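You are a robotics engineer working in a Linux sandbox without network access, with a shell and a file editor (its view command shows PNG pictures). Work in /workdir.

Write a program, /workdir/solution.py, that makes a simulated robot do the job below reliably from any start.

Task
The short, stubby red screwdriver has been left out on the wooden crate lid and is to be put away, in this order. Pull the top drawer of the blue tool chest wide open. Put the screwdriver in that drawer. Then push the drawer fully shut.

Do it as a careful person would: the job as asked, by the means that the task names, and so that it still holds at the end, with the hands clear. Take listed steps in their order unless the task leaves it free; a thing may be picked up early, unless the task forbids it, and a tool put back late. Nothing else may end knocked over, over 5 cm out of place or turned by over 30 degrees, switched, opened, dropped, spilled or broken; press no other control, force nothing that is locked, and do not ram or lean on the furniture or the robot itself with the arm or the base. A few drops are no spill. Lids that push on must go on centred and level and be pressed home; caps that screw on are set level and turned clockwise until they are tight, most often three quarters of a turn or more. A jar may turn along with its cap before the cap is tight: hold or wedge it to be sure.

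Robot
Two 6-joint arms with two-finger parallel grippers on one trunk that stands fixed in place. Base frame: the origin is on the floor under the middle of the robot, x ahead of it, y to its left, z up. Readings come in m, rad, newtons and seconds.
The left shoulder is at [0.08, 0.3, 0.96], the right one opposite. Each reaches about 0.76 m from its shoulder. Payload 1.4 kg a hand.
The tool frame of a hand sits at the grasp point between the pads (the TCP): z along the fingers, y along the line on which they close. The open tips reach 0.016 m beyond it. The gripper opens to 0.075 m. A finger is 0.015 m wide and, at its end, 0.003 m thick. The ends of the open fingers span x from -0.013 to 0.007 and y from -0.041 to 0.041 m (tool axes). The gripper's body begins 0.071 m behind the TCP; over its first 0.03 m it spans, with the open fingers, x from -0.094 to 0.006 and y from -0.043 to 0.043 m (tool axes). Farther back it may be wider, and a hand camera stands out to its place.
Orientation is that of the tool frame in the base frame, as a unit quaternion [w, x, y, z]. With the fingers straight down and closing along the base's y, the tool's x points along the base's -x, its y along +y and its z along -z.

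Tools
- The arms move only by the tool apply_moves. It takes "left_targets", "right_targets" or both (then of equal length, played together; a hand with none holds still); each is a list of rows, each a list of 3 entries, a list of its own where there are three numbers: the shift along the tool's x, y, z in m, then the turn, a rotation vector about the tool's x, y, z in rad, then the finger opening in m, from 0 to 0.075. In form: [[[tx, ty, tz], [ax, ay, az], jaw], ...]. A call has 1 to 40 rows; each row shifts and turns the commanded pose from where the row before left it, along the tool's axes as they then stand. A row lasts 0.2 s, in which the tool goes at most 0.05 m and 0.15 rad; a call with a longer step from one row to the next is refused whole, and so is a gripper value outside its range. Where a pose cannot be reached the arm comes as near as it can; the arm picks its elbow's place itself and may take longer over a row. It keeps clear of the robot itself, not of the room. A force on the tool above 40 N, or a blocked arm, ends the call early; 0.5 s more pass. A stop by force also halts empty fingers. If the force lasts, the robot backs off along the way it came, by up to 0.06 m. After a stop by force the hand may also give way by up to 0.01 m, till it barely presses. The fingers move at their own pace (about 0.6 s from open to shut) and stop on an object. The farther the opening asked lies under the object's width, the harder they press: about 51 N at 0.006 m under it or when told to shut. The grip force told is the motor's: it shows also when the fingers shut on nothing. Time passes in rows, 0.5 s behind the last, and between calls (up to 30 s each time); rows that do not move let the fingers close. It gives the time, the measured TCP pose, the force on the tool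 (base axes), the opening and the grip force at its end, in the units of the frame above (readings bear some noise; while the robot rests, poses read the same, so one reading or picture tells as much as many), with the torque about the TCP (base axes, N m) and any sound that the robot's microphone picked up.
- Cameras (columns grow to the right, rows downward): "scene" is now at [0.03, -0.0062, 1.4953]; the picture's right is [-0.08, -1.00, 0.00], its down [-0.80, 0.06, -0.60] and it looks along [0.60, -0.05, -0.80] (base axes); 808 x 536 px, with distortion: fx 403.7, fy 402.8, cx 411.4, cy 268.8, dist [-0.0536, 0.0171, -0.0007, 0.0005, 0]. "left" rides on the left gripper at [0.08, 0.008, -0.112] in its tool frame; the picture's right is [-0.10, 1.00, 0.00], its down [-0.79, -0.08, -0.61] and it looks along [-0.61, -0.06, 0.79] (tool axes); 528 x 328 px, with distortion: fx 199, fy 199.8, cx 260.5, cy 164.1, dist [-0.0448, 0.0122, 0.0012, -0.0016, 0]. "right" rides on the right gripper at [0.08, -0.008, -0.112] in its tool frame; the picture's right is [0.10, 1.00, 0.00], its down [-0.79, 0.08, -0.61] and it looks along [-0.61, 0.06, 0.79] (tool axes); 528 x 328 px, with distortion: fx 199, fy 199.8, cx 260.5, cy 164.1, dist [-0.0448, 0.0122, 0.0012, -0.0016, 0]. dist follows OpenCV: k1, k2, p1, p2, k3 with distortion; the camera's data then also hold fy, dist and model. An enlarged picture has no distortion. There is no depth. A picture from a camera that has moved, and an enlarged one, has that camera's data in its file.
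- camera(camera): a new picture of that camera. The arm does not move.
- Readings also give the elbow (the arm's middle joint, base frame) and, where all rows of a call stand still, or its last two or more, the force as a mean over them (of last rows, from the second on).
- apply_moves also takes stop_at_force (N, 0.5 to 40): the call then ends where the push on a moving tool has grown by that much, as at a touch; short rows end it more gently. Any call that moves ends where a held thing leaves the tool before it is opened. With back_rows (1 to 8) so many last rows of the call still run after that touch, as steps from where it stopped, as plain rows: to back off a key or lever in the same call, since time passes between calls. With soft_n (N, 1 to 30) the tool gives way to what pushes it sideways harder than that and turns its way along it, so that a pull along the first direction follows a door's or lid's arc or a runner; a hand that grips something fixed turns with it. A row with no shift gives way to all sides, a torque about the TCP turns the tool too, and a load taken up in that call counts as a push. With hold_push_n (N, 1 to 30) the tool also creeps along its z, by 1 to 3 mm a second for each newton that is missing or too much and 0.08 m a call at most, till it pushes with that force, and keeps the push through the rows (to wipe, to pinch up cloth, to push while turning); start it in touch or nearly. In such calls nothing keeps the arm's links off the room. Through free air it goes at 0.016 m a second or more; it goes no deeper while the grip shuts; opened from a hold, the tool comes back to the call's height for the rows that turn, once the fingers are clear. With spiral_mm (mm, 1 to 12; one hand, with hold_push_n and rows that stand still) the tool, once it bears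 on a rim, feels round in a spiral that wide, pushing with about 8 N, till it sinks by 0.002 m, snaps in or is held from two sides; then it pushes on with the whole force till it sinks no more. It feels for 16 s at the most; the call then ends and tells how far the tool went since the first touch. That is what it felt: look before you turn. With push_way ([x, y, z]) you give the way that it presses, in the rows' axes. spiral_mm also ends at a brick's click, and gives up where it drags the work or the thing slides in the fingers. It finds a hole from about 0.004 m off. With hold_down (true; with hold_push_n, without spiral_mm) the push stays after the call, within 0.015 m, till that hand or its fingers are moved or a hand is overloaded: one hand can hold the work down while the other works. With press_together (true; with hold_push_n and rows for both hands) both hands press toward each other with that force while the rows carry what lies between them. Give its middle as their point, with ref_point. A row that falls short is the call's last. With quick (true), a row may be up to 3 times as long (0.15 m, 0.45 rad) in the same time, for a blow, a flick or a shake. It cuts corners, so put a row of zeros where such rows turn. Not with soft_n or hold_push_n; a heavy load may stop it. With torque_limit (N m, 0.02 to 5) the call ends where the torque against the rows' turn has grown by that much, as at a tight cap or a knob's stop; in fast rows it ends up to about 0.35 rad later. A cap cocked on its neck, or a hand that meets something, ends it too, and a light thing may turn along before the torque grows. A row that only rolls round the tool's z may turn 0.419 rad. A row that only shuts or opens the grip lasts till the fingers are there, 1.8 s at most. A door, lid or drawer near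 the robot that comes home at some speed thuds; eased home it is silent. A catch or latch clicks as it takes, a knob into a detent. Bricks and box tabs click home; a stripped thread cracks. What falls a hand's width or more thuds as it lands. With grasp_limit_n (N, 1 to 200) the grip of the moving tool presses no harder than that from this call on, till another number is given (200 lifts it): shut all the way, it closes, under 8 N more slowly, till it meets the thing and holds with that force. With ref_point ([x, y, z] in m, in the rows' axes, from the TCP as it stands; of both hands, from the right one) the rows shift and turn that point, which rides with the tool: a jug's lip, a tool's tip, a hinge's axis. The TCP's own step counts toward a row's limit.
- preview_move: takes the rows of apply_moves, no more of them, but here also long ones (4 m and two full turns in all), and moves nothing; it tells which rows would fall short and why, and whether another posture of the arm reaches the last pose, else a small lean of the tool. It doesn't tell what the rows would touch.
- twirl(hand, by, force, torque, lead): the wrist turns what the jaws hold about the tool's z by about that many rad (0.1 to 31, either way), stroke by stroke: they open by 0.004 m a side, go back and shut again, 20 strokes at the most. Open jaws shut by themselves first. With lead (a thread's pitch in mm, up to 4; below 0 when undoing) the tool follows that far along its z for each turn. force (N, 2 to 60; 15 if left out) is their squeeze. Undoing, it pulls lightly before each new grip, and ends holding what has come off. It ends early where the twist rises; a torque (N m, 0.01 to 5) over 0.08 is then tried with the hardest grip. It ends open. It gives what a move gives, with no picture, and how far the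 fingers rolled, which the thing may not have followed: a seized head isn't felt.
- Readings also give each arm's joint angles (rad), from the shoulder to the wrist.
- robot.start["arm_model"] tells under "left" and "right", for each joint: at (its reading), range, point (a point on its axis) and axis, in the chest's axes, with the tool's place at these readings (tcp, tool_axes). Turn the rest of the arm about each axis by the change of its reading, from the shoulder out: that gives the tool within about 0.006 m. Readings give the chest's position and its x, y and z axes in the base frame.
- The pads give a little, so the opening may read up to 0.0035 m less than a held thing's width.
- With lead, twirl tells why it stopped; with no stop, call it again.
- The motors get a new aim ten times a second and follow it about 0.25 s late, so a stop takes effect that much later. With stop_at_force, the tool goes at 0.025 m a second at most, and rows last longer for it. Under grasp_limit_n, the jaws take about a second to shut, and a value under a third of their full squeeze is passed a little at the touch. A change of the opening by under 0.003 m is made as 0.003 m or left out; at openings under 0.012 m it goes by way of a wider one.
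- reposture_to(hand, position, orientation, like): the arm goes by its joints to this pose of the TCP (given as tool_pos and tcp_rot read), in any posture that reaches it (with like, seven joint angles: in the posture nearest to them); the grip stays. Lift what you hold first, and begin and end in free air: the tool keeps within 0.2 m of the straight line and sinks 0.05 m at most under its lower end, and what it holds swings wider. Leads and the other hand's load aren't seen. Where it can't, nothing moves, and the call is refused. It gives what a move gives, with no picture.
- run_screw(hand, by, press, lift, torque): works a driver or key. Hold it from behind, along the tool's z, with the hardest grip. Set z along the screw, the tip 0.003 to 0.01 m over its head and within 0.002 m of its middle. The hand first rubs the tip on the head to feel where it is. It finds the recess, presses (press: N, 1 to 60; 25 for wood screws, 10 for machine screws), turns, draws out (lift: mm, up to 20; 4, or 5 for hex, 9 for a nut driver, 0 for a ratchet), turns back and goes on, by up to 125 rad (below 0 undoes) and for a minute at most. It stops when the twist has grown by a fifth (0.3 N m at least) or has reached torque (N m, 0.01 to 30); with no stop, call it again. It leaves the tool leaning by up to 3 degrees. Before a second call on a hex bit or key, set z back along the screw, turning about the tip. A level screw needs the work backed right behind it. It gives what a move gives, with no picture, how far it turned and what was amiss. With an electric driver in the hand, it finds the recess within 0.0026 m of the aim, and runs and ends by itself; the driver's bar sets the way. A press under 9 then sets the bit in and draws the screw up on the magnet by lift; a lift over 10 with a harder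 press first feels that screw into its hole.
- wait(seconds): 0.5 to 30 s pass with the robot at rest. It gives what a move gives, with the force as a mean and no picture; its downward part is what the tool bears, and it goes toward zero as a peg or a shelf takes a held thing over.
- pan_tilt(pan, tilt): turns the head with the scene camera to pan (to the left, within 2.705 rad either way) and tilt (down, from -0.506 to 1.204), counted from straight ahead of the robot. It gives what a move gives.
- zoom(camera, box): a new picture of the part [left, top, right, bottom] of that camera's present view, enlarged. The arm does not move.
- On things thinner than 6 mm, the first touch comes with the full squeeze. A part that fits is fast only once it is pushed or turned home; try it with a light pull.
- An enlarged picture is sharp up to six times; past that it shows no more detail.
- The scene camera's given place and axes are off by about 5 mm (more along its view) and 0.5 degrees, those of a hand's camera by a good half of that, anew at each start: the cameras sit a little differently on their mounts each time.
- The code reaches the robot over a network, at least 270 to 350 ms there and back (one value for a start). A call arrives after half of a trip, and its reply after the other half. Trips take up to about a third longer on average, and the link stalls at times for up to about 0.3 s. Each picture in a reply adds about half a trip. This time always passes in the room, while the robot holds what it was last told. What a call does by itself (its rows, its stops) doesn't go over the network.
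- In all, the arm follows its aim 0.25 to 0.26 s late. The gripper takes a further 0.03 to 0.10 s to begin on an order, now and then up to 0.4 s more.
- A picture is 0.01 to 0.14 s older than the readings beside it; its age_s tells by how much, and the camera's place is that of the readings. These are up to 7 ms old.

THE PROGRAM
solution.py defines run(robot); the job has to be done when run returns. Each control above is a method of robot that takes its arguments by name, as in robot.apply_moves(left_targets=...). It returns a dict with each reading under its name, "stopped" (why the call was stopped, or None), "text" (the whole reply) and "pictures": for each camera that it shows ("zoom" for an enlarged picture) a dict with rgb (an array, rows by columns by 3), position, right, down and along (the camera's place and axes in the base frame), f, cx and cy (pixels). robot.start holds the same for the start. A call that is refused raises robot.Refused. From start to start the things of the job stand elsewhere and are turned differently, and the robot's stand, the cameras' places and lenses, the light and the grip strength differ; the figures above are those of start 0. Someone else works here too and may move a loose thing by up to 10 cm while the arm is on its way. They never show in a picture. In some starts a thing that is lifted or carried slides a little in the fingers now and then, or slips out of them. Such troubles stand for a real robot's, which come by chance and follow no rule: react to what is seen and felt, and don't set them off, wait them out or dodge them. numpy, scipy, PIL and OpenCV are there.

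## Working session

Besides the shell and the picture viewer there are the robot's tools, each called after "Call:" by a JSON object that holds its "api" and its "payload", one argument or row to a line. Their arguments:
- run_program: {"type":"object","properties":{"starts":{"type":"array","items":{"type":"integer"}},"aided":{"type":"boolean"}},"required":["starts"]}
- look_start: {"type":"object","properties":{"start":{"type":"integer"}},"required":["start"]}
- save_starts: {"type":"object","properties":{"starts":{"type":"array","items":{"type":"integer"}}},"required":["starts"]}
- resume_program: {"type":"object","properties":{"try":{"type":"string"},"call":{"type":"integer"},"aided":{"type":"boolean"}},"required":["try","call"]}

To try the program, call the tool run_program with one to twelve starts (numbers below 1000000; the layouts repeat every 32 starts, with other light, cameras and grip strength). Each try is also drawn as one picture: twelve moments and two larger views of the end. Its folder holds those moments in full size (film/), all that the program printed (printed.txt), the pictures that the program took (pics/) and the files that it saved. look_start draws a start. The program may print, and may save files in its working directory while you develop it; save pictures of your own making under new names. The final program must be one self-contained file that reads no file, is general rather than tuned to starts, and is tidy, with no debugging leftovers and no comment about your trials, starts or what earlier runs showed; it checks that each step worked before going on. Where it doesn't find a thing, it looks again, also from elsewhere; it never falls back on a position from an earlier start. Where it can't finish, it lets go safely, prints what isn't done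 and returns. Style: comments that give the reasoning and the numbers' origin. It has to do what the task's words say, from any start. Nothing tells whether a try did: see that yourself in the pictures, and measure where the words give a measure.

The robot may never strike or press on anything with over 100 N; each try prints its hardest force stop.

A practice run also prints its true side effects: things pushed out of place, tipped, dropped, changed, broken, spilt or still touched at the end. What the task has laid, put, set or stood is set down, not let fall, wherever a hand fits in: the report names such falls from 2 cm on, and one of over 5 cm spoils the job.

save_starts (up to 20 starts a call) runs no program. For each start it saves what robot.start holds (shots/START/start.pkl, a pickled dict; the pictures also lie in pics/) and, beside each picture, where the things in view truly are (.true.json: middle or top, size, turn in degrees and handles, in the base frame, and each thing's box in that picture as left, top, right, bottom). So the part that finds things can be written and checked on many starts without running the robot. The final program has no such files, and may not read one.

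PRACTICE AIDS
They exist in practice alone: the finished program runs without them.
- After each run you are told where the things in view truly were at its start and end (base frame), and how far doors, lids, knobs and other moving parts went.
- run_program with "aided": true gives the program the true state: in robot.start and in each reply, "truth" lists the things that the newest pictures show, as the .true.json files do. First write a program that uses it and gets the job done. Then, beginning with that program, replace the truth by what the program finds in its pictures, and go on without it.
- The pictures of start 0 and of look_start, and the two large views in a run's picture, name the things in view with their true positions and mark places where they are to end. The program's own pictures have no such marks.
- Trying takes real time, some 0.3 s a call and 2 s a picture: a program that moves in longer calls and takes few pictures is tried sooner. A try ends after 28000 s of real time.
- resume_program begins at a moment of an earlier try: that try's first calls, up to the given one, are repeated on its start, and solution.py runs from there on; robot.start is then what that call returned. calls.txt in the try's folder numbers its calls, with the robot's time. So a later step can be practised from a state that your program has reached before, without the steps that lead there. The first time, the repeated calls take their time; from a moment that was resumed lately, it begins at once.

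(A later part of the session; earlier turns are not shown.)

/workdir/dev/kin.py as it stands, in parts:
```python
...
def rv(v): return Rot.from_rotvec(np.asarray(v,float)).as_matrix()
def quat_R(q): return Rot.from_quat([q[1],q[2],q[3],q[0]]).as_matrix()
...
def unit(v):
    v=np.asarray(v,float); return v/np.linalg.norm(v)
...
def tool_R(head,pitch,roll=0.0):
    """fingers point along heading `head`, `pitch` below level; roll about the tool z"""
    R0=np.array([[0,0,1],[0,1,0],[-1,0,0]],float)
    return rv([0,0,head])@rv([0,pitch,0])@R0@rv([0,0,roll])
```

Call:
{"api": "run_program", "payload": {
  "starts": [0],
  "aided": true
}}

```text
start 0: the program ran to its end; ended at 18 s after 14 calls; force stops 0; side effects: none; picture: runs/003_start0/film.png
truly, at the start (base frame, m): top tool chest drawer middle [0.961, -0.36, 0.872], slid to 0.0 (shut 0.0, open 0.375); stubby screwdriver middle [0.67, 0.364, 0.816], turned -82.0 degrees; adjustable spanner middle [0.64, 0.639, 0.808], turned -65.0 degrees; steel parts dish middle [0.78, 0.509, 0.821], turned -90.0 degrees
truly, at the end (base frame, m): top tool chest drawer middle [0.961, -0.36, 0.872], slid to 0.0 (shut 0.0, open 0.375); stubby screwdriver middle [0.67, 0.364, 0.816], turned -82.0 degrees; nut driver middle [0.885, -0.362, 0.975], turned -91.0 degrees; rag middle [0.399, 0.77, 0.829], its own corners [[0.413, 0.778, 0.818], [0.494, 0.711, 0.821], [0.348, 0.677, 0.855], [0.314, 0.828, 0.821]], 50% lying open; second tool chest drawer middle [0.961, -0.36, 0.779], slid to 0.0 (shut 0.0, open 0.375); spirit level middle [1.018, -0.438, 0.986], turned -93.0 degrees; adjustable spanner middle [0.64, 0.639, 0.808], turned -65.0 degrees; third tool chest drawer middle [0.961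, -0.36, 0.685], slid to 0.0 (shut 0.0, open 0.375); 13 mm ratchet socket middle [0.913, -0.61, 0.974], turned -83.0 degrees; fourth tool chest drawer middle [0.961, -0.36, 0.592], slid to 0.0 (shut 0.0, open 0.375); tape measure middle [1.138, -0.284, 0.993], turned -97.0 degrees
truly, parts that move: top tool chest drawer slides from 0 (shut) to 375 (open) mm: 0 at the start, 0 to 0 on the way, 0 at the end; bronze bush slides from 0 (shut) to 12 (open) mm: 0 at the start, 0 to 0 on the way, 0 at the end; second tool chest drawer slides from 0 (shut) to 375 (open) mm: 0 at the start, 0 to 0 on the way, 0 at the end; third tool chest drawer slides from 0 (shut) to 375 (open) mm: 0 at the start, 0 to 0 on the way, 0 at the end; fourth tool chest drawer slides from 0 (shut) to 375 (open) mm: 0 at the start, 0 to 0 on the way, 0 at the end
, -0.11, 0.02]
left_finger_gap: 0.0749
left_finger_force: 0.1
left_joint angles: [-0.63, 0.531, 0.0, 1.112, 1.511, 1.588, -0.099]
left_elbow: [0.1839, 0.39, 1.188]
right_tool_pos: [0.5511, -0.3015, 0.9465]
right_tcp_rot: [0.375, -0.001, 0.927, -0.001]
right_force: [6.1, -0.7, 0.8]
right_moment: [-0.06, 0.09, 0.0]
right_finger_gap: 0.0749
right_finger_force: 0.0
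right_joint angles: [-0.003, 0.349, 0.0, 1.696, 0.328, 1.571, -0.005]
right_elbow: [0.1701, -0.3002, 1.208]
right joints allow a turn about the tool's z of: [2.094, -2.094]
chest position: [-0.0002, 0.0, 0.9601]
chest axes: [[1.0, 0.0, 0.0], [0.0, 1.0, 0.0], [0.0, 0.0, 1.0]]
head pan, tilt: [0.499, 0.752]
GO right [0.7, -0.3, 0.92] []
t: 15.5
left_tool_pos: [0.343, 0.5155, 0.9908]
left_tcp_rot: [-0.008, -0.262, 0.965, 0.006]
left_force: [-0.5, -0.9, -2.1]
left_moment: [0.06, -0.13, -0.02]
left_finger_gap: 0.0749
left_finger_force: 0.0
left_joint angles: [-0.63, 0.529, 0.0, 1.11, 1.511, 1.588, -0.099]
left_elbow: [0.1839, 0.39, 1.188]
right_tool_pos: [0.6965, -0.2984, 0.927]
right_tcp_rot: [0.409, 0.577, 0.577, 0.409]
right_force: [-5.8, -0.6, 1.4]
right_moment: [-0.05, 0.0, 0.08]
right_finger_gap: 0.0749
right_finger_force: 0.0
right_joint angles: [-0.089, 0.77, 0.0, 1.642, -0.503, 1.487, 1.541]
right_elbow: [0.2632, -0.3181, 1.1491]
right joints allow a turn about the tool's z of: [0.349, -3.665]
chest position: [-0.0002, 0.0, 0.9601]
chest axes: [[1.0, 0.0, 0.0], [0.0, 1.0, 0.0], [0.0, 0.0, 1.0]]
head pan, tilt: [0.499, 0.752]
GO right [0.72, -0.15, 0.912] []
t: 17.8
left_tool_pos: [0.3431, 0.5155, 0.9909]
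left_tcp_rot: [-0.007, -0.262, 0.965, 0.006]
left_force: [-0.4, -0.7, -1.3]
left_moment: [0.05, -0.09, -0.01]
left_finger_gap: 0.0749
left_finger_force: 0.1
left_joint angles: [-0.63, 0.529, 0.0, 1.11, 1.511, 1.588, -0.099]
left_elbow: [0.1839, 0.39, 1.188]
right_tool_pos: [0.7026, -0.275, 0.9292]
right_tcp_rot: [0.234, 0.706, 0.454, 0.49]
right_force: [-7.2, -0.4, 1.5]
right_moment: [-0.05, -0.1, 0.0]
right_finger_gap: 0.0749
right_finger_force: 0.1
right_joint angles: [-0.066, 0.799, 0.0, 1.585, -0.386, 1.395, 2.046]
right_elbow: [0.2691, -0.314, 1.1442]
right hand out of reach, approached as far as the arm can: row 5 (row 5: joint 6 at its end (1 is at the shoulder); short by 0.003 m and 0.052 rad)
right joints allow a turn about the tool's z of: [0.0, -4.014]
chest position: [-0.0002, 0.0, 0.9601]
chest axes: [[1.0, 0.0, 0.0], [0.0, 1.0, 0.0], [0.0, 0.0, 1.0]]
head pan, tilt: [0.499, 0.752]
```

```bash
cd /workdir/runs/003_start0; ls -R . | head -60; cat calls.txt; grep -v -E "^(chest|left_|right_)" printed.txt | head -60
```

```text
.:
calls.txt
film
film.png
pics
printed.txt
solution.py

./film:
00_0s.png
01_0s.png
02_2s.png
03_2s.png
04_9s.png
05_9s.png
06_9s.png
07_9s.png
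08_15s.png
09_15s.png
10_18s.png
11_18s.png

./pics:
000_left.json
000_left.png
000_right.json
000_right.png
000_scene.json
000_scene.png
002_scene.json
002_scene.png
003_zoom.json
003_zoom.png
004_zoom.json
004_zoom.png
009_scene.json
009_scene.png
010_zoom.json
010_zoom.png
014_right.json
014_right.png
016_right.json
016_right.png
1 1.4 s pan_tilt
2 1.7 s camera
3 2.2 s zoom
4 2.8 s zoom
5 4.6 s apply_moves
6 6.6 s apply_moves
7 8.6 s pan_tilt
8 8.9 s camera
9 9.4 s zoom
10 11.8 s apply_moves
11 15.5 s apply_moves
12 15.8 s camera
13 17.8 s apply_moves
14 18.2 s camera
t: 1.4
head pan, tilt: [-0.351, 0.648] []
taken
5.33 times; it has an f, cx and cy of its own {'position': array([ 0.0382, -0.0308,  1.5184]), 'right': array([-0.3434, -0.9392,  0.    ]), 'down': array([-0.5671,  0.2074, -0.7971]), 'along': array([ 0.7487, -0.2738, -0.6038]), 'f': 2150.1, 'cx': 868.3, 'cy': 370.3, 'age_s': 0.091, 'rgb': (539, 808, 3)}
GO left [0.45, 0.35, 1.0] []
t: 4.6
left hand out of reach, approached as far as the arm can: row 4 (row 4: joint 4 at its end (1 is at the shoulder); short by 0.023 m and 0.0 rad)
left joints allow a turn about the tool's z of: [1.92, -2.269]
head pan, tilt: [-0.351, 0.648]
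GO left [0.3, 0.6, 1.0] []
t: 6.6
left hand out of reach, approached as far as the arm can: row 6 (row 6: joint 4 at its end (1 is at the shoulder); short by 0.025 m and 0.07 rad)
left joints allow a turn about the tool's z of: [1.92, -2.269]
head pan, tilt: [-0.351, 0.648]
GO right [0.55, -0.3, 0.95] []
t: 11.8
right joints allow a turn about the tool's z of: [2.094, -2.094]
head pan, tilt: [0.499, 0.752]
GO right [0.7, -0.3, 0.92] []
t: 15.5
right joints allow a turn about the tool's z of: [0.349, -3.665]
head pan, tilt: [0.499, 0.752]
GO right [0.72, -0.15, 0.912] []
t: 17.8
right hand out of reach, approached as far as the arm can: row 5 (row 5: joint 6 at its end (1 is at the shoulder); short by 0.003 m and 0.052 rad)
right joints allow a turn about the tool's z of: [0.0, -4.014]
head pan, tilt: [0.499, 0.752]
```

```bash
cd /workdir; cat > dev/mont.py <<'EOF'
import sys
from PIL import Image,ImageDraw
# mont.py out cols width files...
out,cols,w=sys.argv[1],int(sys.argv[2]),int(sys.argv[3]);fs=sys.argv[4:]
ims=[Image.open(f).convert('RGB') for f in fs]
ims=[i.resize((w,int(i.height*w/i.width)),Image.LANCZOS) for i in ims]
h=max(i.height for i in ims)
W=Image.new('RGB',(cols*w,h*((len(ims)+cols-1)//cols)))
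for k,(i,f) in enumerate(zip(ims,fs)):
    ImageDraw.Draw(i).text((4,4),'/'.join(f.split('/')[-3:]),fill=(255,255,0))
    W.paste(i,((k%cols)*w,(k//cols)*h))
W.save(out)
EOF
d=runs/003_start0/pics; python3 dev/mont.py pics/a.png 2 808 $d/002_scene.png $d/003_zoom.png $d/009_scene.png $d/010_zoom.png $d/014_right.png $d/016_right.png
```

```text
(no output)
```

View /workdir/pics/a.png

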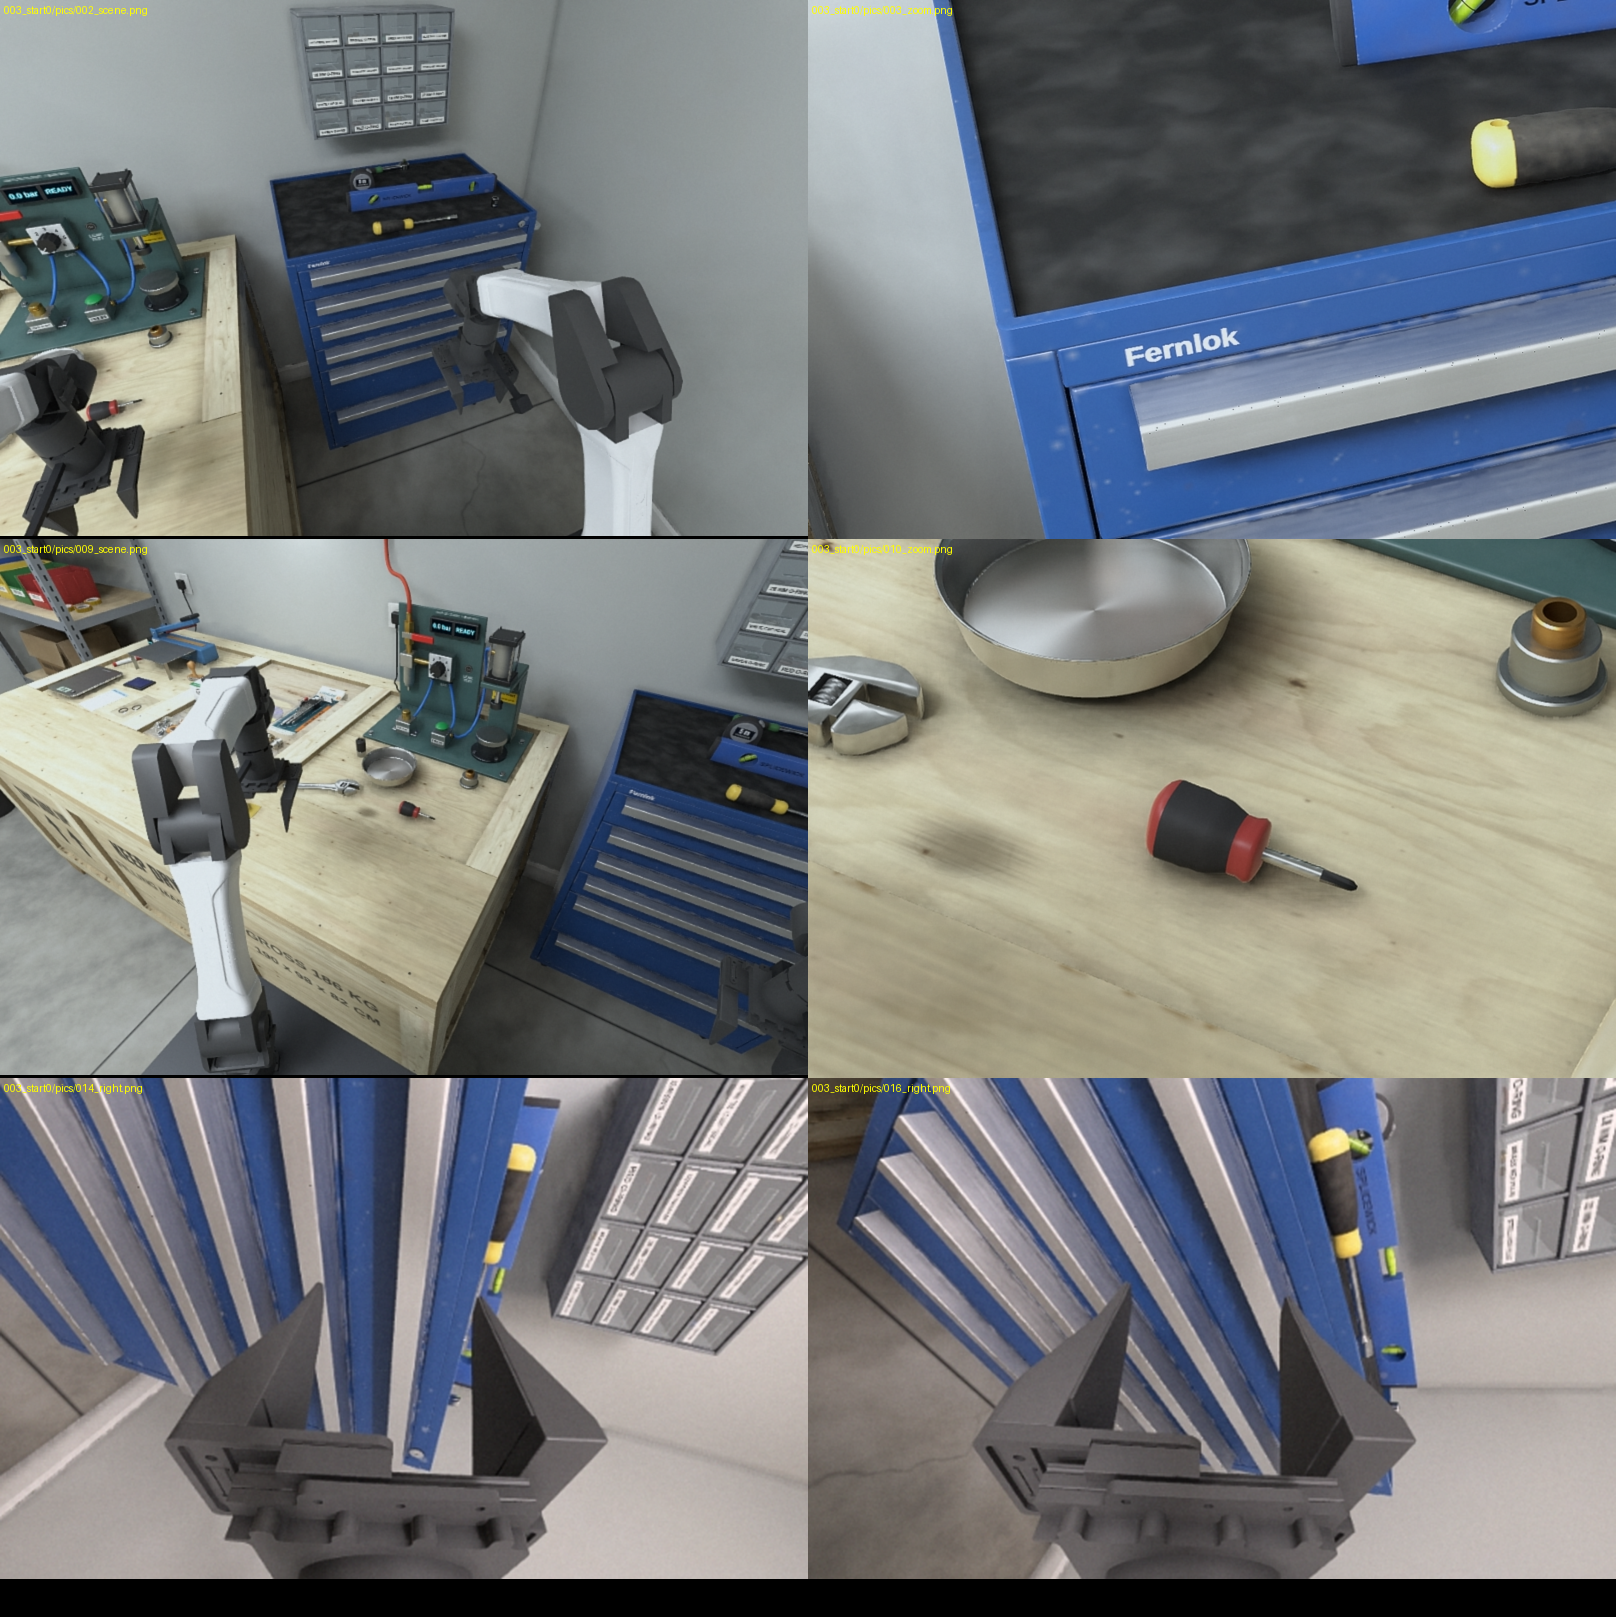

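```bash
cd /workdir; cat > dev/cam.py <<'EOF'
import cv2
def cam_axes(c): return np.array([c['right'],c['down'],c['along']],float).T
def cam_K(c): return np.array([[c['f'],0,c['cx']],[0,c.get('fy',c['f']),c['cy']],[0,0,1]],float)
def cam_D(c): return np.array(c.get('dist',np.zeros(5)),float)
def rays(c,uv):
    uv=np.asarray(uv,float).reshape(-1,1,2)
    n=cv2.undistortPoints(uv,cam_K(c),cam_D(c)).reshape(-1,2)
    return np.c_[n,np.ones(len(n))]@cam_axes(c).T
def hit(c,uv,axis,val):
    d=rays(c,uv);o=np.array(c['position'],float)
    return o+d*((val-o[axis])/d[:,axis])[:,None]
def project(c,P):
    X=(np.asarray(P,float).reshape(-1,3)-np.array(c['position']))@cam_axes(c)
    x,y=X[:,0]/X[:,2],X[:,1]/X[:,2]
    k1,k2,p1,p2,k3=cam_D(c);r=x*x+y*y;g=1+k1*r+k2*r*r+k3*r**3
    xd=x*g+2*p1*x*y+p2*(r+2*x*x);yd=y*g+p1*(r+2*y*y)+2*p2*x*y
    return np.c_[c['f']*xd+c['cx'],c.get('fy',c['f'])*yd+c['cy']]
EOF
cat > dev/u.py <<'EOF'
import json,pickle,glob,os,sys
exec(open('/workdir/dev/kin.py').read()); exec(open('/workdir/dev/cam.py').read())
np.set_printoptions(precision=4,suppress=True,linewidth=200)
def load(f):
    f=f.replace('.png','').replace('.json','')
    c=json.load(open(f+'.json'));c['rgb']=cv2.imread(f+'.png')[:,:,::-1].copy();return c
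EOF
cat > dev/t2.py <<'EOF'
exec(open('/workdir/dev/u.py').read())
c=load('/workdir/runs/003_start0/pics/003_zoom')
print('lip top/bottom at x=.797',hit(c,[[331,432],[340,470]],0,0.797))
z=hit(c,[[331,432]],0,0.797)[0,2]
print('flange back',hit(c,[[322,385]],2,z))
x=hit(c,[[322,385]],2,z)[0,0]
print('face pts',hit(c,[[190,325],[198,358],[258,388],[290,535]],0,x))
c=load('/workdir/runs/003_start0/pics/002_scene')
print(hit(c,[[311,282],[528,238],[316,311],[321,337],[327,362],[331,383],[338,421]],0,0.797))
print(hit(c,[[287,260],[537,210],[271,180],[466,153]],2,0.97))
EOF
python3 dev/t2.py
cat > /tmp/body.py <<'EOF'

def rows_to(p0,R0,p1,R1,jaw,step=0.04,turn=0.12):
    w=Rot.from_matrix(R0.T@R1).as_rotvec()
    n=int(max(1,np.ceil(np.linalg.norm(p1-p0)/step),np.ceil(np.linalg.norm(w)/turn)))
    rows=[];R=R0
    for i in range(n):
        rows.append([(R.T@(p1-p0)/n).tolist(),(w/n).tolist(),jaw]);R=R@rv(w/n)
    return rows
def run(robot):
    np.set_printoptions(precision=4,suppress=True,linewidth=200)
    s=robot.start
    def show(h,tag):
        R=quat_R(s[h+'_tcp_rot'])
        extra=[l for l in s['text'].split('\n') if not l.startswith(('t:','left_','right_','chest','head','left joints','right joints'))]
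        print(tag,'t',s['t'],s[h+'_tool_pos'],'z',R[:,2],'F',s[h+'_force'],'gap',s[h+'_finger_gap'],s[h+'_finger_force'],'q',s[h+'_joint angles'],s['stopped'],extra)
    def go(h,p,R,jaw=0.075,step=0.04,**kw):
        nonlocal s
        p0=np.array(s[h+'_tool_pos']);R0=quat_R(s[h+'_tcp_rot'])
        s=robot.apply_moves(**{h+'_targets':rows_to(p0,R0,np.array(p),R,jaw,step)},**kw)
        show(h,'GO %s'%np.array(p))
    def rel(h,d,jaw,n=1,**kw):
        nonlocal s
        R0=quat_R(s[h+'_tcp_rot'])
        s=robot.apply_moves(**{h+'_targets':[[(R0.T@np.array(d)/n).tolist(),[0,0,0],jaw]]*n},**kw)
        show(h,'REL %s'%np.array(d))
    go('right',[0.55,-0.3,0.95],tool_R(0,np.radians(45)))
    Rg=tool_R(0,np.radians(12),np.radians(90))
    go('right',[0.74,-0.3,0.912],Rg,0.05)
    for i in range(3): rel('right',[0,0,0],0.05)
    for i in range(3): rel('right',[0.002,0,0],0.05)
    for i in range(3): rel('right',[0,0,-0.003],0.05)
    robot.camera(camera='right')
    rel('right',[0.08,0,0],0.05,n=16,stop_at_force=12)
    robot.camera(camera='right')
    rel('right',[0,0,0],0.05,n=3)
    rel('right',[-0.004,0,0],0.05)
    rel('right',[0,0,0],0.0,n=1)
    robot.camera(camera='right')
    for i in range(6):
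        rel('right',[-0.01,0,0],0.0,n=2)
        r=robot.camera(camera='scene'); print([t['now'] for t in r['truth'] if 'top tool' in t['name']])
    for x,p in ((0.65,14),(0.55,18),(0.48,22),(0.44,24),(0.41,26)):
        go('right',[x,-0.3,s['right_tool_pos'][2]],tool_R(0,np.radians(p),np.radians(90)),0.0,step=0.015)
        r=robot.camera(camera='scene'); print([t['now'] for t in r['truth'] if 'top tool' in t['name']])
    robot.camera(camera='right')
    robot.pan_tilt(pan=-0.35,tilt=0.85)
    r=robot.camera(camera='scene');print(r['truth'])
    robot.zoom(camera='scene',box=[250,150,550,350])
EOF
cat dev/kin.py /tmp/body.py > solution.py
```

```text
lip top/bottom at x=.797 [[ 0.797  -0.0615  0.9373]
 [ 0.797  -0.0622  0.9157]]
flange back [[ 0.8319 -0.063   0.9373]]
face pts [[ 0.8319 -0.0142  0.9822]
 [ 0.8319 -0.0143  0.9647]
 [ 0.8319 -0.036   0.9427]
 [ 0.8319 -0.0361  0.8568]]
[[ 0.797  -0.061   0.9323]
 [ 0.797  -0.6466  0.9239]
 [ 0.797  -0.0595  0.8412]
 [ 0.797  -0.0591  0.7492]
 [ 0.797  -0.0616  0.649 ]
 [ 0.797  -0.0611  0.5562]
 [ 0.797  -0.059   0.361 ]]
[[ 0.8496 -0.019   0.97  ]
 [ 0.8543 -0.7044  0.97  ]
 [ 1.3176 -0.0183  0.97  ]
 [ 1.3091 -0.7079  0.97  ]]
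```

Call:
{"api": "run_program", "payload": {
  "starts": [0],
  "aided": true
}}

```text
start 0: the program crashed; ended at 38 s after 32 calls; force stops 0; side effects: tool chest drawer6 is still touched; picture: runs/004_start0/film.png
truly, at the start (base frame, m): top tool chest drawer middle [0.961, -0.36, 0.872], slid to 0.0 (shut 0.0, open 0.375); stubby screwdriver middle [0.67, 0.364, 0.816], turned -82.0 degrees; adjustable spanner middle [0.64, 0.639, 0.808], turned -65.0 degrees; steel parts dish middle [0.78, 0.509, 0.821], turned -90.0 degrees
truly, at the end (base frame, m): top tool chest drawer middle [0.813, -0.36, 0.872], slid to 0.1481 (shut 0.0, open 0.375); stubby screwdriver middle [0.67, 0.364, 0.816], turned -82.0 degrees; top tool chest drawer inside top [0.903, -0.36, 0.852], turned -90.0 degrees; nut driver middle [0.885, -0.362, 0.975], turned -91.0 degrees; second tool chest drawer middle [0.961, -0.36, 0.779], slid to 0.0 (shut 0.0, open 0.375); third tool chest drawer middle [0.961, -0.36, 0.685], slid to 0.0 (shut 0.0, open 0.375); spirit level middle [1.018, -0.438, 0.986], turned -93.0 degrees; 13 mm ratchet socket middle [0.913, -0.61, 0.974], turned -83.0 degrees; adjustable spanner middle [0.64, 0.639, 0.808], turned -65.0 degrees; steel parts dish middle [0.78, 0.509, 0.821], turned -90.0 degrees
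truly, parts that move: top tool chest drawer slides from 0 (shut) to 375 (open) mm: 0 at the start, 0 to 148.1 on the way, 148.1 at the end; second tool chest drawer slides from 0 (shut) to 375 (open) mm: 0 at the start, 0 to 0 on the way, 0 at the end; third tool chest drawer slides from 0 (shut) to 375 (open) mm: 0 at the start, 0 to 0 on the way, 0 at the end; fourth tool chest drawer slides from 0 (shut) to 375 (open) mm: 0 at the start, 0 to 0 on the way, 0 at the end
es on the row's line, as far along as the tool got ["stopped in row 14 (right hand): the force on the tool changed by as much as was asked; the commanded pose now lies on the row's line, as far along as the tool got"]
REL [0 0 0] t 21.3 [0.8037, -0.3009, 0.914] z [ 0.9816  0.004  -0.191 ] F [3.6, 0.6, -0.6] gap 0.05 0.0 q [-0.079, 1.257, 0.0, 0.883, -0.377, 1.491, 1.555] None []
REL [-0.004  0.     0.   ] t 22.4 [0.7991, -0.3009, 0.906] z [ 0.9786  0.0051 -0.2059] F [7.5, -1.6, -2.4] gap 0.05 0.0 q [-0.079, 1.244, 0.0, 0.929, -0.394, 1.491, 1.555] None []
REL [0 0 0] t 23.8 [0.7994, -0.3008, 0.9087] z [ 0.9802  0.0023 -0.1979] F [5.4, 0.4, 0.3] gap 0.0255 51.1 q [-0.079, 1.241, 0.0, 0.932, -0.403, 1.492, 1.548] None []
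REL [-0.01  0.    0.  ] t 25.6 [0.7918, -0.3023, 0.909] z [ 0.9825 -0.0068 -0.1861] F [17.0, -0.2, -1.3] gap 0.0255 51.3 q [-0.079, 1.203, 0.0, 1.019, -0.463, 1.499, 1.538] None []
[0.0068]
REL [-0.01  0.    0.  ] t 27.3 [0.7823, -0.3023, 0.9088] z [ 0.9821 -0.0091 -0.1881] F [12.8, -0.1, 0.3] gap 0.0255 50.6 q [-0.08, 1.155, 0.0, 1.115, -0.511, 1.503, 1.536] None []
[0.0169]
REL [-0.01  0.    0.  ] t 29.1 [0.7718, -0.3018, 0.9086] z [ 0.9823 -0.012  -0.187 ] F [8.8, 0.4, 0.4] gap 0.0255 50.7 q [-0.08, 1.112, 0.0, 1.204, -0.557, 1.503, 1.534] None []
[0.0273]
REL [-0.01  0.    0.  ] t 30.8 [0.7627, -0.3024, 0.9085] z [ 0.9823 -0.012  -0.187 ] F [12.8, -0.2, 0.2] gap 0.0255 51.1 q [-0.082, 1.075, 0.0, 1.279, -0.595, 1.503, 1.534] None []
[0.0365]
REL [-0.01  0.    0.  ] t 32.7 [0.7529, -0.302, 0.9086] z [ 0.9821 -0.0131 -0.188 ] F [14.7, -0.8, -1.1] gap 0.0255 51.2 q [-0.082, 1.04, 0.0, 1.354, -0.634, 1.503, 1.534] None []
[0.0468]
REL [-0.01  0.    0.  ] t 34.5 [0.7426, -0.3019, 0.908] z [ 0.9821 -0.0131 -0.188 ] F [8.5, 0.5, -0.3] gap 0.0255 51.2 q [-0.084, 1.005, 0.0, 1.426, -0.67, 1.501, 1.532] None []
[0.0566]
GO [ 0.65  -0.3    0.908] t 37.2 [0.6502, -0.3022, 0.908] z [ 0.9702 -0.0128 -0.2419] F [9.6, 2.0, -0.4] gap 0.0259 51.1 q [-0.103, 0.721, 0.0, 1.95, -0.855, 1.484, 1.525] None []
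Traceback (most recent call last):
  File "solution.py", line 88, in run
    r=robot.camera(camera='scene'); print([t['now'] for t in r['truth'] if 'top tool' in t['name']])
                                           ~^^^^^^^
KeyError: 'now'
```

```bash
cd /workdir/runs/004_start0; head -12 printed.txt | cut -c1-330; cat calls.txt | tr '\n' ';'; ls pics | grep png | tr '\n' ' '
```

```text
GO [ 0.55 -0.3   0.95] t 2.1 [0.5506, -0.302, 0.9444] z [ 0.6934 -0.003  -0.7205] F [1.5, -1.6, 0.1] gap 0.0749 0.1 q [-0.003, 0.351, 0.0, 1.7, 0.325, 1.571, -0.005] None []
GO [ 0.74  -0.3    0.912] t 5.8 [0.738, -0.2986, 0.9223] z [ 0.9794  0.0031 -0.2018] F [-6.4, -1.0, 2.9] gap 0.05 0.0 q [-0.084, 0.956, 0.0, 1.449, -0.632, 1.485, 1.555] None []
REL [0 0 0] t 6.8 [0.738, -0.2985, 0.9224] z [ 0.9794  0.0031 -0.2018] F [-5.9, -0.2, 1.2] gap 0.05 0.0 q [-0.084, 0.956, 0.0, 1.449, -0.632, 1.484, 1.555] None []
REL [0 0 0] t 7.9 [0.738, -0.2984, 0.9224] z [ 0.9794  0.0051 -0.202 ] F [-4.5, -0.8, 1.1] gap 0.05 0.1 q [-0.084, 0.956, 0.0, 1.449, -0.632, 1.484, 1.555] None []
REL [0 0 0] t 8.9 [0.738, -0.2984, 0.9225] z [ 0.9794  0.0051 -0.202 ] F [-5.5, 0.3, 0.9] gap 0.05 0.1 q [-0.084, 0.956, 0.0, 1.449, -0.632, 1.484, 1.555] None []
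REL [0.002 0.    0.   ] t 9.9 [0.7408, -0.2987, 0.925] z [ 0.9814  0.0051 -0.1921] F [-5.5, 1.1, 1.0] gap 0.05 0.0 q [-0.084, 0.963, 0.0, 1.435, -0.632, 1.484, 1.555] None []
REL [0.002 0.    0.   ] t 11.0 [0.7425, -0.2983, 0.9269] z [ 0.9821  0.0029 -0.1882] F [-6.5, -0.4, 2.6] gap 0.05 0.1 q [-0.082, 0.967, 0.0, 1.424, -0.63, 1.485, 1.555] None []
REL [0.002 0.    0.   ] t 12.1 [0.7451, -0.2988, 0.9267] z [ 0.9831  0.004  -0.1832] F [-10.0, 0.7, 2.9] gap 0.05 0.1 q [-0.084, 0.977, 0.0, 1.407, -0.63, 1.487, 1.555] None []
REL [ 0.     0.    -0.003] t 13.2 [0.7453, -0.298, 0.9241] z [ 0.9825  0.0031 -0.1862] F [-2.6, 0.3, 1.8] gap 0.05 0.1 q [-0.082, 0.983, 0.0, 1.405, -0.63, 1.487, 1.555] None []
REL [ 0.     0.    -0.003] t 14.2 [0.7448, -0.298, 0.9192] z [ 0.9814  0.0051 -0.1921] F [-4.9, -0.9, 1.9] gap 0.05 0.0 q [-0.082, 0.99, 0.0, 1.405, -0.63, 1.487, 1.555] None []
REL [ 0.     0.    -0.003] t 15.3 [0.7451, -0.298, 0.9164] z [ 0.9808  0.0042 -0.1951] F [-4.2, 0.6, 2.6] gap 0.05 0.1 q [-0.082, 0.997, 0.0, 1.405, -0.634, 1.487, 1.555] None []
REL [0.08 0.   0.  ] t 19.4 [0.8037, -0.301, 0.914] z [ 0.9816  0.004  -0.191 ] F [3.0, 0.0, -1.9] gap 0.05 0.1 q [-0.079, 1.257, 0.0, 0.883, -0.377, 1.491, 1.555] stopped in row 14 (right hand): the force on the tool changed by as much as was asked; the commanded pose now lies on the row's line, as far along as the tool got ["s
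1 2.1 s apply_moves;2 5.8 s apply_moves;3 6.8 s apply_moves;4 7.9 s apply_moves;5 8.9 s apply_moves;6 9.9 s apply_moves;7 11.0 s apply_moves;8 12.1 s apply_moves;9 13.2 s apply_moves;10 14.2 s apply_moves;11 15.3 s apply_moves;12 15.6 s camera;13 19.4 s apply_moves;14 19.7 s camera;15 21.3 s apply_moves;16 22.4 s apply_moves;17 23.8 s apply_moves;18 24.1 s camera;19 25.6 s apply_moves;20 25.9 s camera;21 27.3 s apply_moves;22 27.6 s camera;23 29.1 s apply_moves;24 29.4 s camera;25 30.8 s apply_moves;26 31.2 s camera;27 32.7 s apply_moves;28 33.0 s camera;29 34.5 s apply_moves;30 34.8 s camera;31 37.2 s apply_moves;32 37.6 s camera;000_left.png 000_right.png 000_scene.png 014_right.png 017_right.png 021_right.png 024_scene.png 026_scene.png 028_scene.png 030_scene.png 032_scene.png 034_scene.png 036_scene.png 
```

```bash
cd /workdir; python3 - <<'EOF'
s=open('/tmp/body.py').read()
i=s.index("    go('right',[0.55,-0.3,0.95]")
open('/tmp/head.py','w').write(s[:i])
EOF
cat > /tmp/b2.py <<'EOF'
    for x,p in ((0.55,18),(0.48,22),(0.45,24)):
        go('right',[x,-0.302,s['right_tool_pos'][2]],tool_R(0,np.radians(p),np.radians(90)),0.0,step=0.015)
    r=robot.camera(camera='scene'); print([t.get('now') for t in r['truth'] if 'top tool' in t['name']])
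    rel('right',[-0.05,0,0],0.0,n=10,stop_at_force=15)
    robot.camera(camera='right')
    robot.pan_tilt(pan=-0.35,tilt=0.85)
    r=robot.camera(camera='scene');print([t for t in r['truth'] if 'top tool' in t['name']])
    robot.zoom(camera='scene',box=[250,130,550,330])
EOF
cat dev/kin.py /tmp/head.py /tmp/b2.py > solution.py
```

```text
(no output)
```

Call:
{"api": "resume_program", "payload": {
  "try": "004_start0",
  "call": 31,
  "aided": true
}}

```text
start 0: the program ran to its end; ended at 49 s after 9 calls; force stops 0; side effects: tool chest drawer6 is still touched; picture: runs/005_start0/film.png
truly, at the start (base frame, m): top tool chest drawer middle [0.961, -0.36, 0.872], slid to 0.0 (shut 0.0, open 0.375); stubby screwdriver middle [0.67, 0.364, 0.816], turned -82.0 degrees; adjustable spanner middle [0.64, 0.639, 0.808], turned -65.0 degrees; steel parts dish middle [0.78, 0.509, 0.821], turned -90.0 degrees
truly, at the end (base frame, m): top tool chest drawer middle [0.586, -0.36, 0.872], slid to 0.3749 (shut 0.0, open 0.375); stubby screwdriver middle [0.67, 0.364, 0.816], turned -82.0 degrees; top tool chest drawer inside top [0.676, -0.36, 0.852], turned -90.0 degrees; adjustable spanner middle [0.64, 0.639, 0.808], turned -65.0 degrees; steel parts dish middle [0.78, 0.509, 0.821], turned -90.0 degrees
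truly, parts that move: top tool chest drawer slides from 0 (shut) to 375 (open) mm: 0 at the start, 0 to 375 on the way, 374.9 at the end; second tool chest drawer slides from 0 (shut) to 375 (open) mm: 0 at the start, 0 to 0 on the way, 0 at the end; third tool chest drawer slides from 0 (shut) to 375 (open) mm: 0 at the start, 0 to 0 on the way, 0 at the end; fourth tool chest drawer slides from 0 (shut) to 375 (open) mm: 0 at the start, 0 to 0 on the way, 0 at the end
GO [ 0.55  -0.302  0.908] t 39.5 [0.5483, -0.3018, 0.9083] z [ 0.9497  0.0065 -0.313 ] F [9.3, 0.2, -1.2] gap 0.0262 50.9 q [-0.141, 0.438, 0.0, 2.391, -0.937, 1.428, 1.51] None []
GO [ 0.48   -0.302   0.9083] t 41.3 [0.4798, -0.3015, 0.9094] z [ 0.9258  0.0122 -0.3778] F [7.5, 3.2, -7.8] gap 0.0266 51.2 q [-0.176, 0.208, 0.0, 2.641, -0.885, 1.396, 1.489] None []
GO [ 0.45   -0.302   0.9094] t 42.6 [0.451, -0.3015, 0.9101] z [ 0.9151  0.0097 -0.403 ] F [7.9, 3.1, -7.4] gap 0.0266 51.4 q [-0.194, 0.091, 0.0, 2.738, -0.836, 1.384, 1.48] None []
[0.3445, None]
REL [-0.05  0.    0.  ] t 45.7 [0.4203, -0.3009, 0.91] z [ 0.9126  0.0071 -0.4088] F [-0.4, 0.1, 0.3] gap 0.0266 51.2 q [-0.216, -0.023, 0.0, 2.85, -0.827, 1.367, 1.457] stopped in row 9 (right hand): the force on the tool changed by as much as was asked; the commanded pose now lies on the row's line, as far along as the tool got ["stopped in row 9 (right hand): the force on the tool changed by as much as was asked; the commanded pose now lies on the row's line, as far along as the tool got"]
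[{'name': 'top tool chest drawer', 'centre': [0.586, -0.36, 0.872], 'handles': [[0.423, -0.36, 0.912]], 'moves': 'slides', 'axis': [-1.0, 0.0, 0.0], 'now': 0.3749, 'shut_open': [0.0, 0.375]}, {'name': 'top tool chest drawer inside', 'top': [0.676, -0.36, 0.852], 'size': [0.6, 0.402], 'yaw': -90.0}]
```

```bash
cd /workdir; ls runs/005_start0/pics | grep png | tr '\n' ' '; d=runs/005_start0/pics; python3 dev/mont.py pics/a.png 2 808 $(ls $d/*scene.png | tail -1) $(ls $d/*zoom.png | tail -1) runs/004_start0/pics/021_right.png $(ls $d/*right.png | tail -1)
```

```text
043_scene.png 045_right.png 047_scene.png 048_zoom.png 
```

View /workdir/pics/a.png

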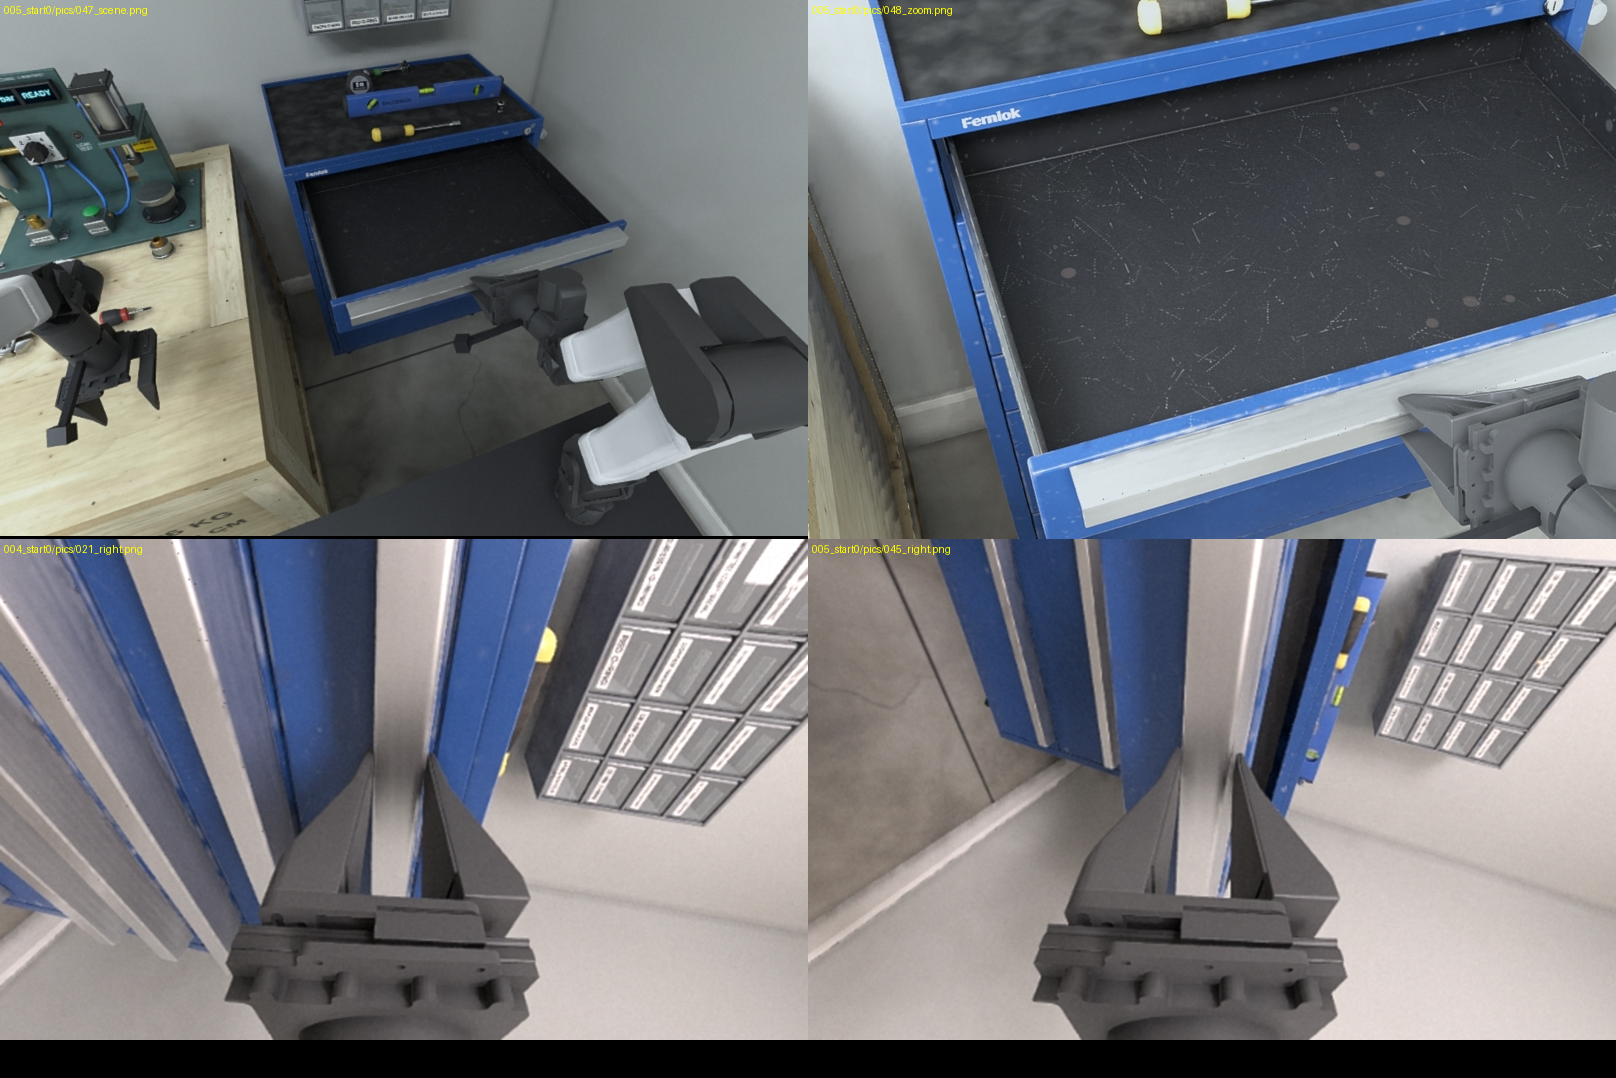

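```bash
cd /workdir; cat > /tmp/b2.py <<'EOF'
    import pickle
    def snap(name,P,half=85):
        c=robot.camera(camera='scene')['pictures']['scene']
        u,v=project(c,P)[0]
        z=robot.zoom(camera='scene',box=[int(u-half*1.5),int(v-half),int(u+half*1.5),int(v+half)])['pictures']['zoom']
        pickle.dump((z,dict(p=s['left_tool_pos'],q=s['left_tcp_rot'])),open(name+'.pkl','wb'))
    robot.pan_tilt(pan=0.2,tilt=0.8)
    robot.camera(camera='scene')
    # tool z across the view, tool y along the view
    go('left',[0.45,0.25,0.95],tool_R(-0.3,np.radians(55)),0.05)
    cam=np.array([0.03,0,1.5]);P=np.array([0.52,-0.02,1.0]);v=unit(P+[0,0.1,0]-cam)
    z=unit(np.array([0,-1,0])-v*(v@[0,-1,0]))
    x=v;R=np.array([x,np.cross(z,x),z]).T
    go('left',P,R,0.036)
    snap('a',P+[0,0.1,0],80)
    R2=R@rv([0,0,np.pi/2])
    r=robot.preview_move(left_targets=[[[0,0,0],[0,0,1.57],0.036]]);print(r['text'])
    r=robot.preview_move(left_targets=[[[0,0,0],[0,0,-1.57],0.036]]);print(r['text'])
    sg=1 if s['left_joint angles'][6]>0 else -1
    go('left',P,R@rv([0,0,sg*np.pi/2]),0.036)
    snap('b',P+[0,0.1,0],80)
    go('left',P,R,0.075)
    snap('c',P+[0,0.1,0],80)
EOF
cat dev/kin.py dev/cam.py /tmp/head.py /tmp/b2.py > solution.py
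```

```text
(no output)
```

Call:
{"api": "run_program", "payload": {
  "starts": [0]
}}

```text
start 0: the program ran to its end; ended at 19 s after 14 calls; force stops 0; side effects: none; picture: runs/006_start0/film.png
truly, at the start (base frame, m): top tool chest drawer middle [0.961, -0.36, 0.872], slid to 0.0 (shut 0.0, open 0.375); stubby screwdriver middle [0.67, 0.364, 0.816], turned -82.0 degrees; adjustable spanner middle [0.64, 0.639, 0.808], turned -65.0 degrees; steel parts dish middle [0.78, 0.509, 0.821], turned -90.0 degrees
truly, at the end (base frame, m): top tool chest drawer middle [0.961, -0.36, 0.872], slid to 0.0 (shut 0.0, open 0.375); stubby screwdriver middle [0.67, 0.364, 0.816], turned -82.0 degrees
truly, parts that move: top tool chest drawer slides from 0 (shut) to 375 (open) mm: 0 at the start, 0 to 0 on the way, 0 at the end; bronze bush slides from 0 (shut) to 12 (open) mm: 0 at the start, 0 to 0 on the way, 0 at the end
GO [0.45 0.25 0.95] t 3.9 [0.4515, 0.2527, 0.947] z [ 0.5392 -0.1586 -0.8271] F [4.7, -0.1, 1.1] gap 0.05 0.0 q [0.093, 0.115, 0.0, 1.901, 0.538, 1.463, -0.161] None []
GO [ 0.52 -0.02  1.  ] t 8.0 [0.5142, -0.0207, 1.0065] z [ 0.0774 -0.9944 -0.0716] F [-5.3, 2.6, 1.2] gap 0.036 0.1 q [0.372, 0.517, 0.0, 1.827, -0.607, 0.456, -0.941] None []
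left hand would fall short: row 1 (row 1: joint 6 at its end (1 is at the shoulder); short by 0.001 m and 0.401 rad; no clear posture reaches the last pose from here; it does with the tool turned by [-0.192, 0.0, -0.192] rad about the base axes)
every row is in reach
GO [ 0.52 -0.02  1.  ] t 13.3 [0.5173, -0.0239, 1.0009] z [ 0.0727 -0.9937 -0.0848] F [-7.3, 2.3, 0.9] gap 0.036 0.2 q [0.321, 0.731, 0.0, 1.463, -0.407, 0.401, 0.592] None []
GO [ 0.52 -0.02  1.  ] t 18.0 [0.5238, -0.0166, 0.9906] z [ 0.0752 -0.9934 -0.0861] F [8.1, -2.0, -1.8] gap 0.0749 0.2 q [0.356, 0.565, 0.0, 1.794, -0.588, 0.442, -0.944] None []
```

```bash
cd /workdir; cat > dev/t3.py <<'EOF'
exec(open('/workdir/dev/u.py').read())
out=[]
for n,ax,off in (('a',1,-0.02),('b',0,0.0),('c',1,-0.02)):
    z,h=pickle.load(open(f'/workdir/runs/006_start0/{n}.pkl','rb'))
    p=np.array(h['p']);R=quat_R(h['q'])
    # rectify on the tool plane, 3 px per mm
    zz=np.arange(0.03,-0.22,-1/3000);aa=np.arange(-0.11,0.11,1/3000)
    Z,A=np.meshgrid(zz,aa);T=np.zeros(Z.shape+(3,));T[...,2]=Z;T[...,ax]=A;T[...,1-ax]=off
    uv=project(z,T.reshape(-1,3)@R.T+p).reshape(Z.shape+(2,)).astype(np.float32)
    im=cv2.remap(z['rgb'],uv[...,0],uv[...,1],cv2.INTER_LINEAR)
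    im=np.clip(255*(im/255.)**0.7,0,255).astype(np.uint8)
    for k in range(-20,3,2):
        x=int((0.03-k/100)*3000);cv2.line(im,(x,0),(x,im.shape[0]),(255,0,0) if k==0 else (0,160,0),1);cv2.putText(im,str(k),(x,12),0,0.4,(255,255,0))
    for k in range(-10,11,2):
        y=int((0.11+k/100)*3000);cv2.line(im,(0,y),(im.shape[1],y),(255,0,0) if k==0 else (0,160,0),1);cv2.putText(im,str(k),(0,y),0,0.4,(255,255,0))
    out.append(im)
cv2.imwrite('/workdir/pics/a.png',np.hstack(out[:2])[:,:,::-1])
EOF
python3 dev/t3.py
```

```text
(no output)
```

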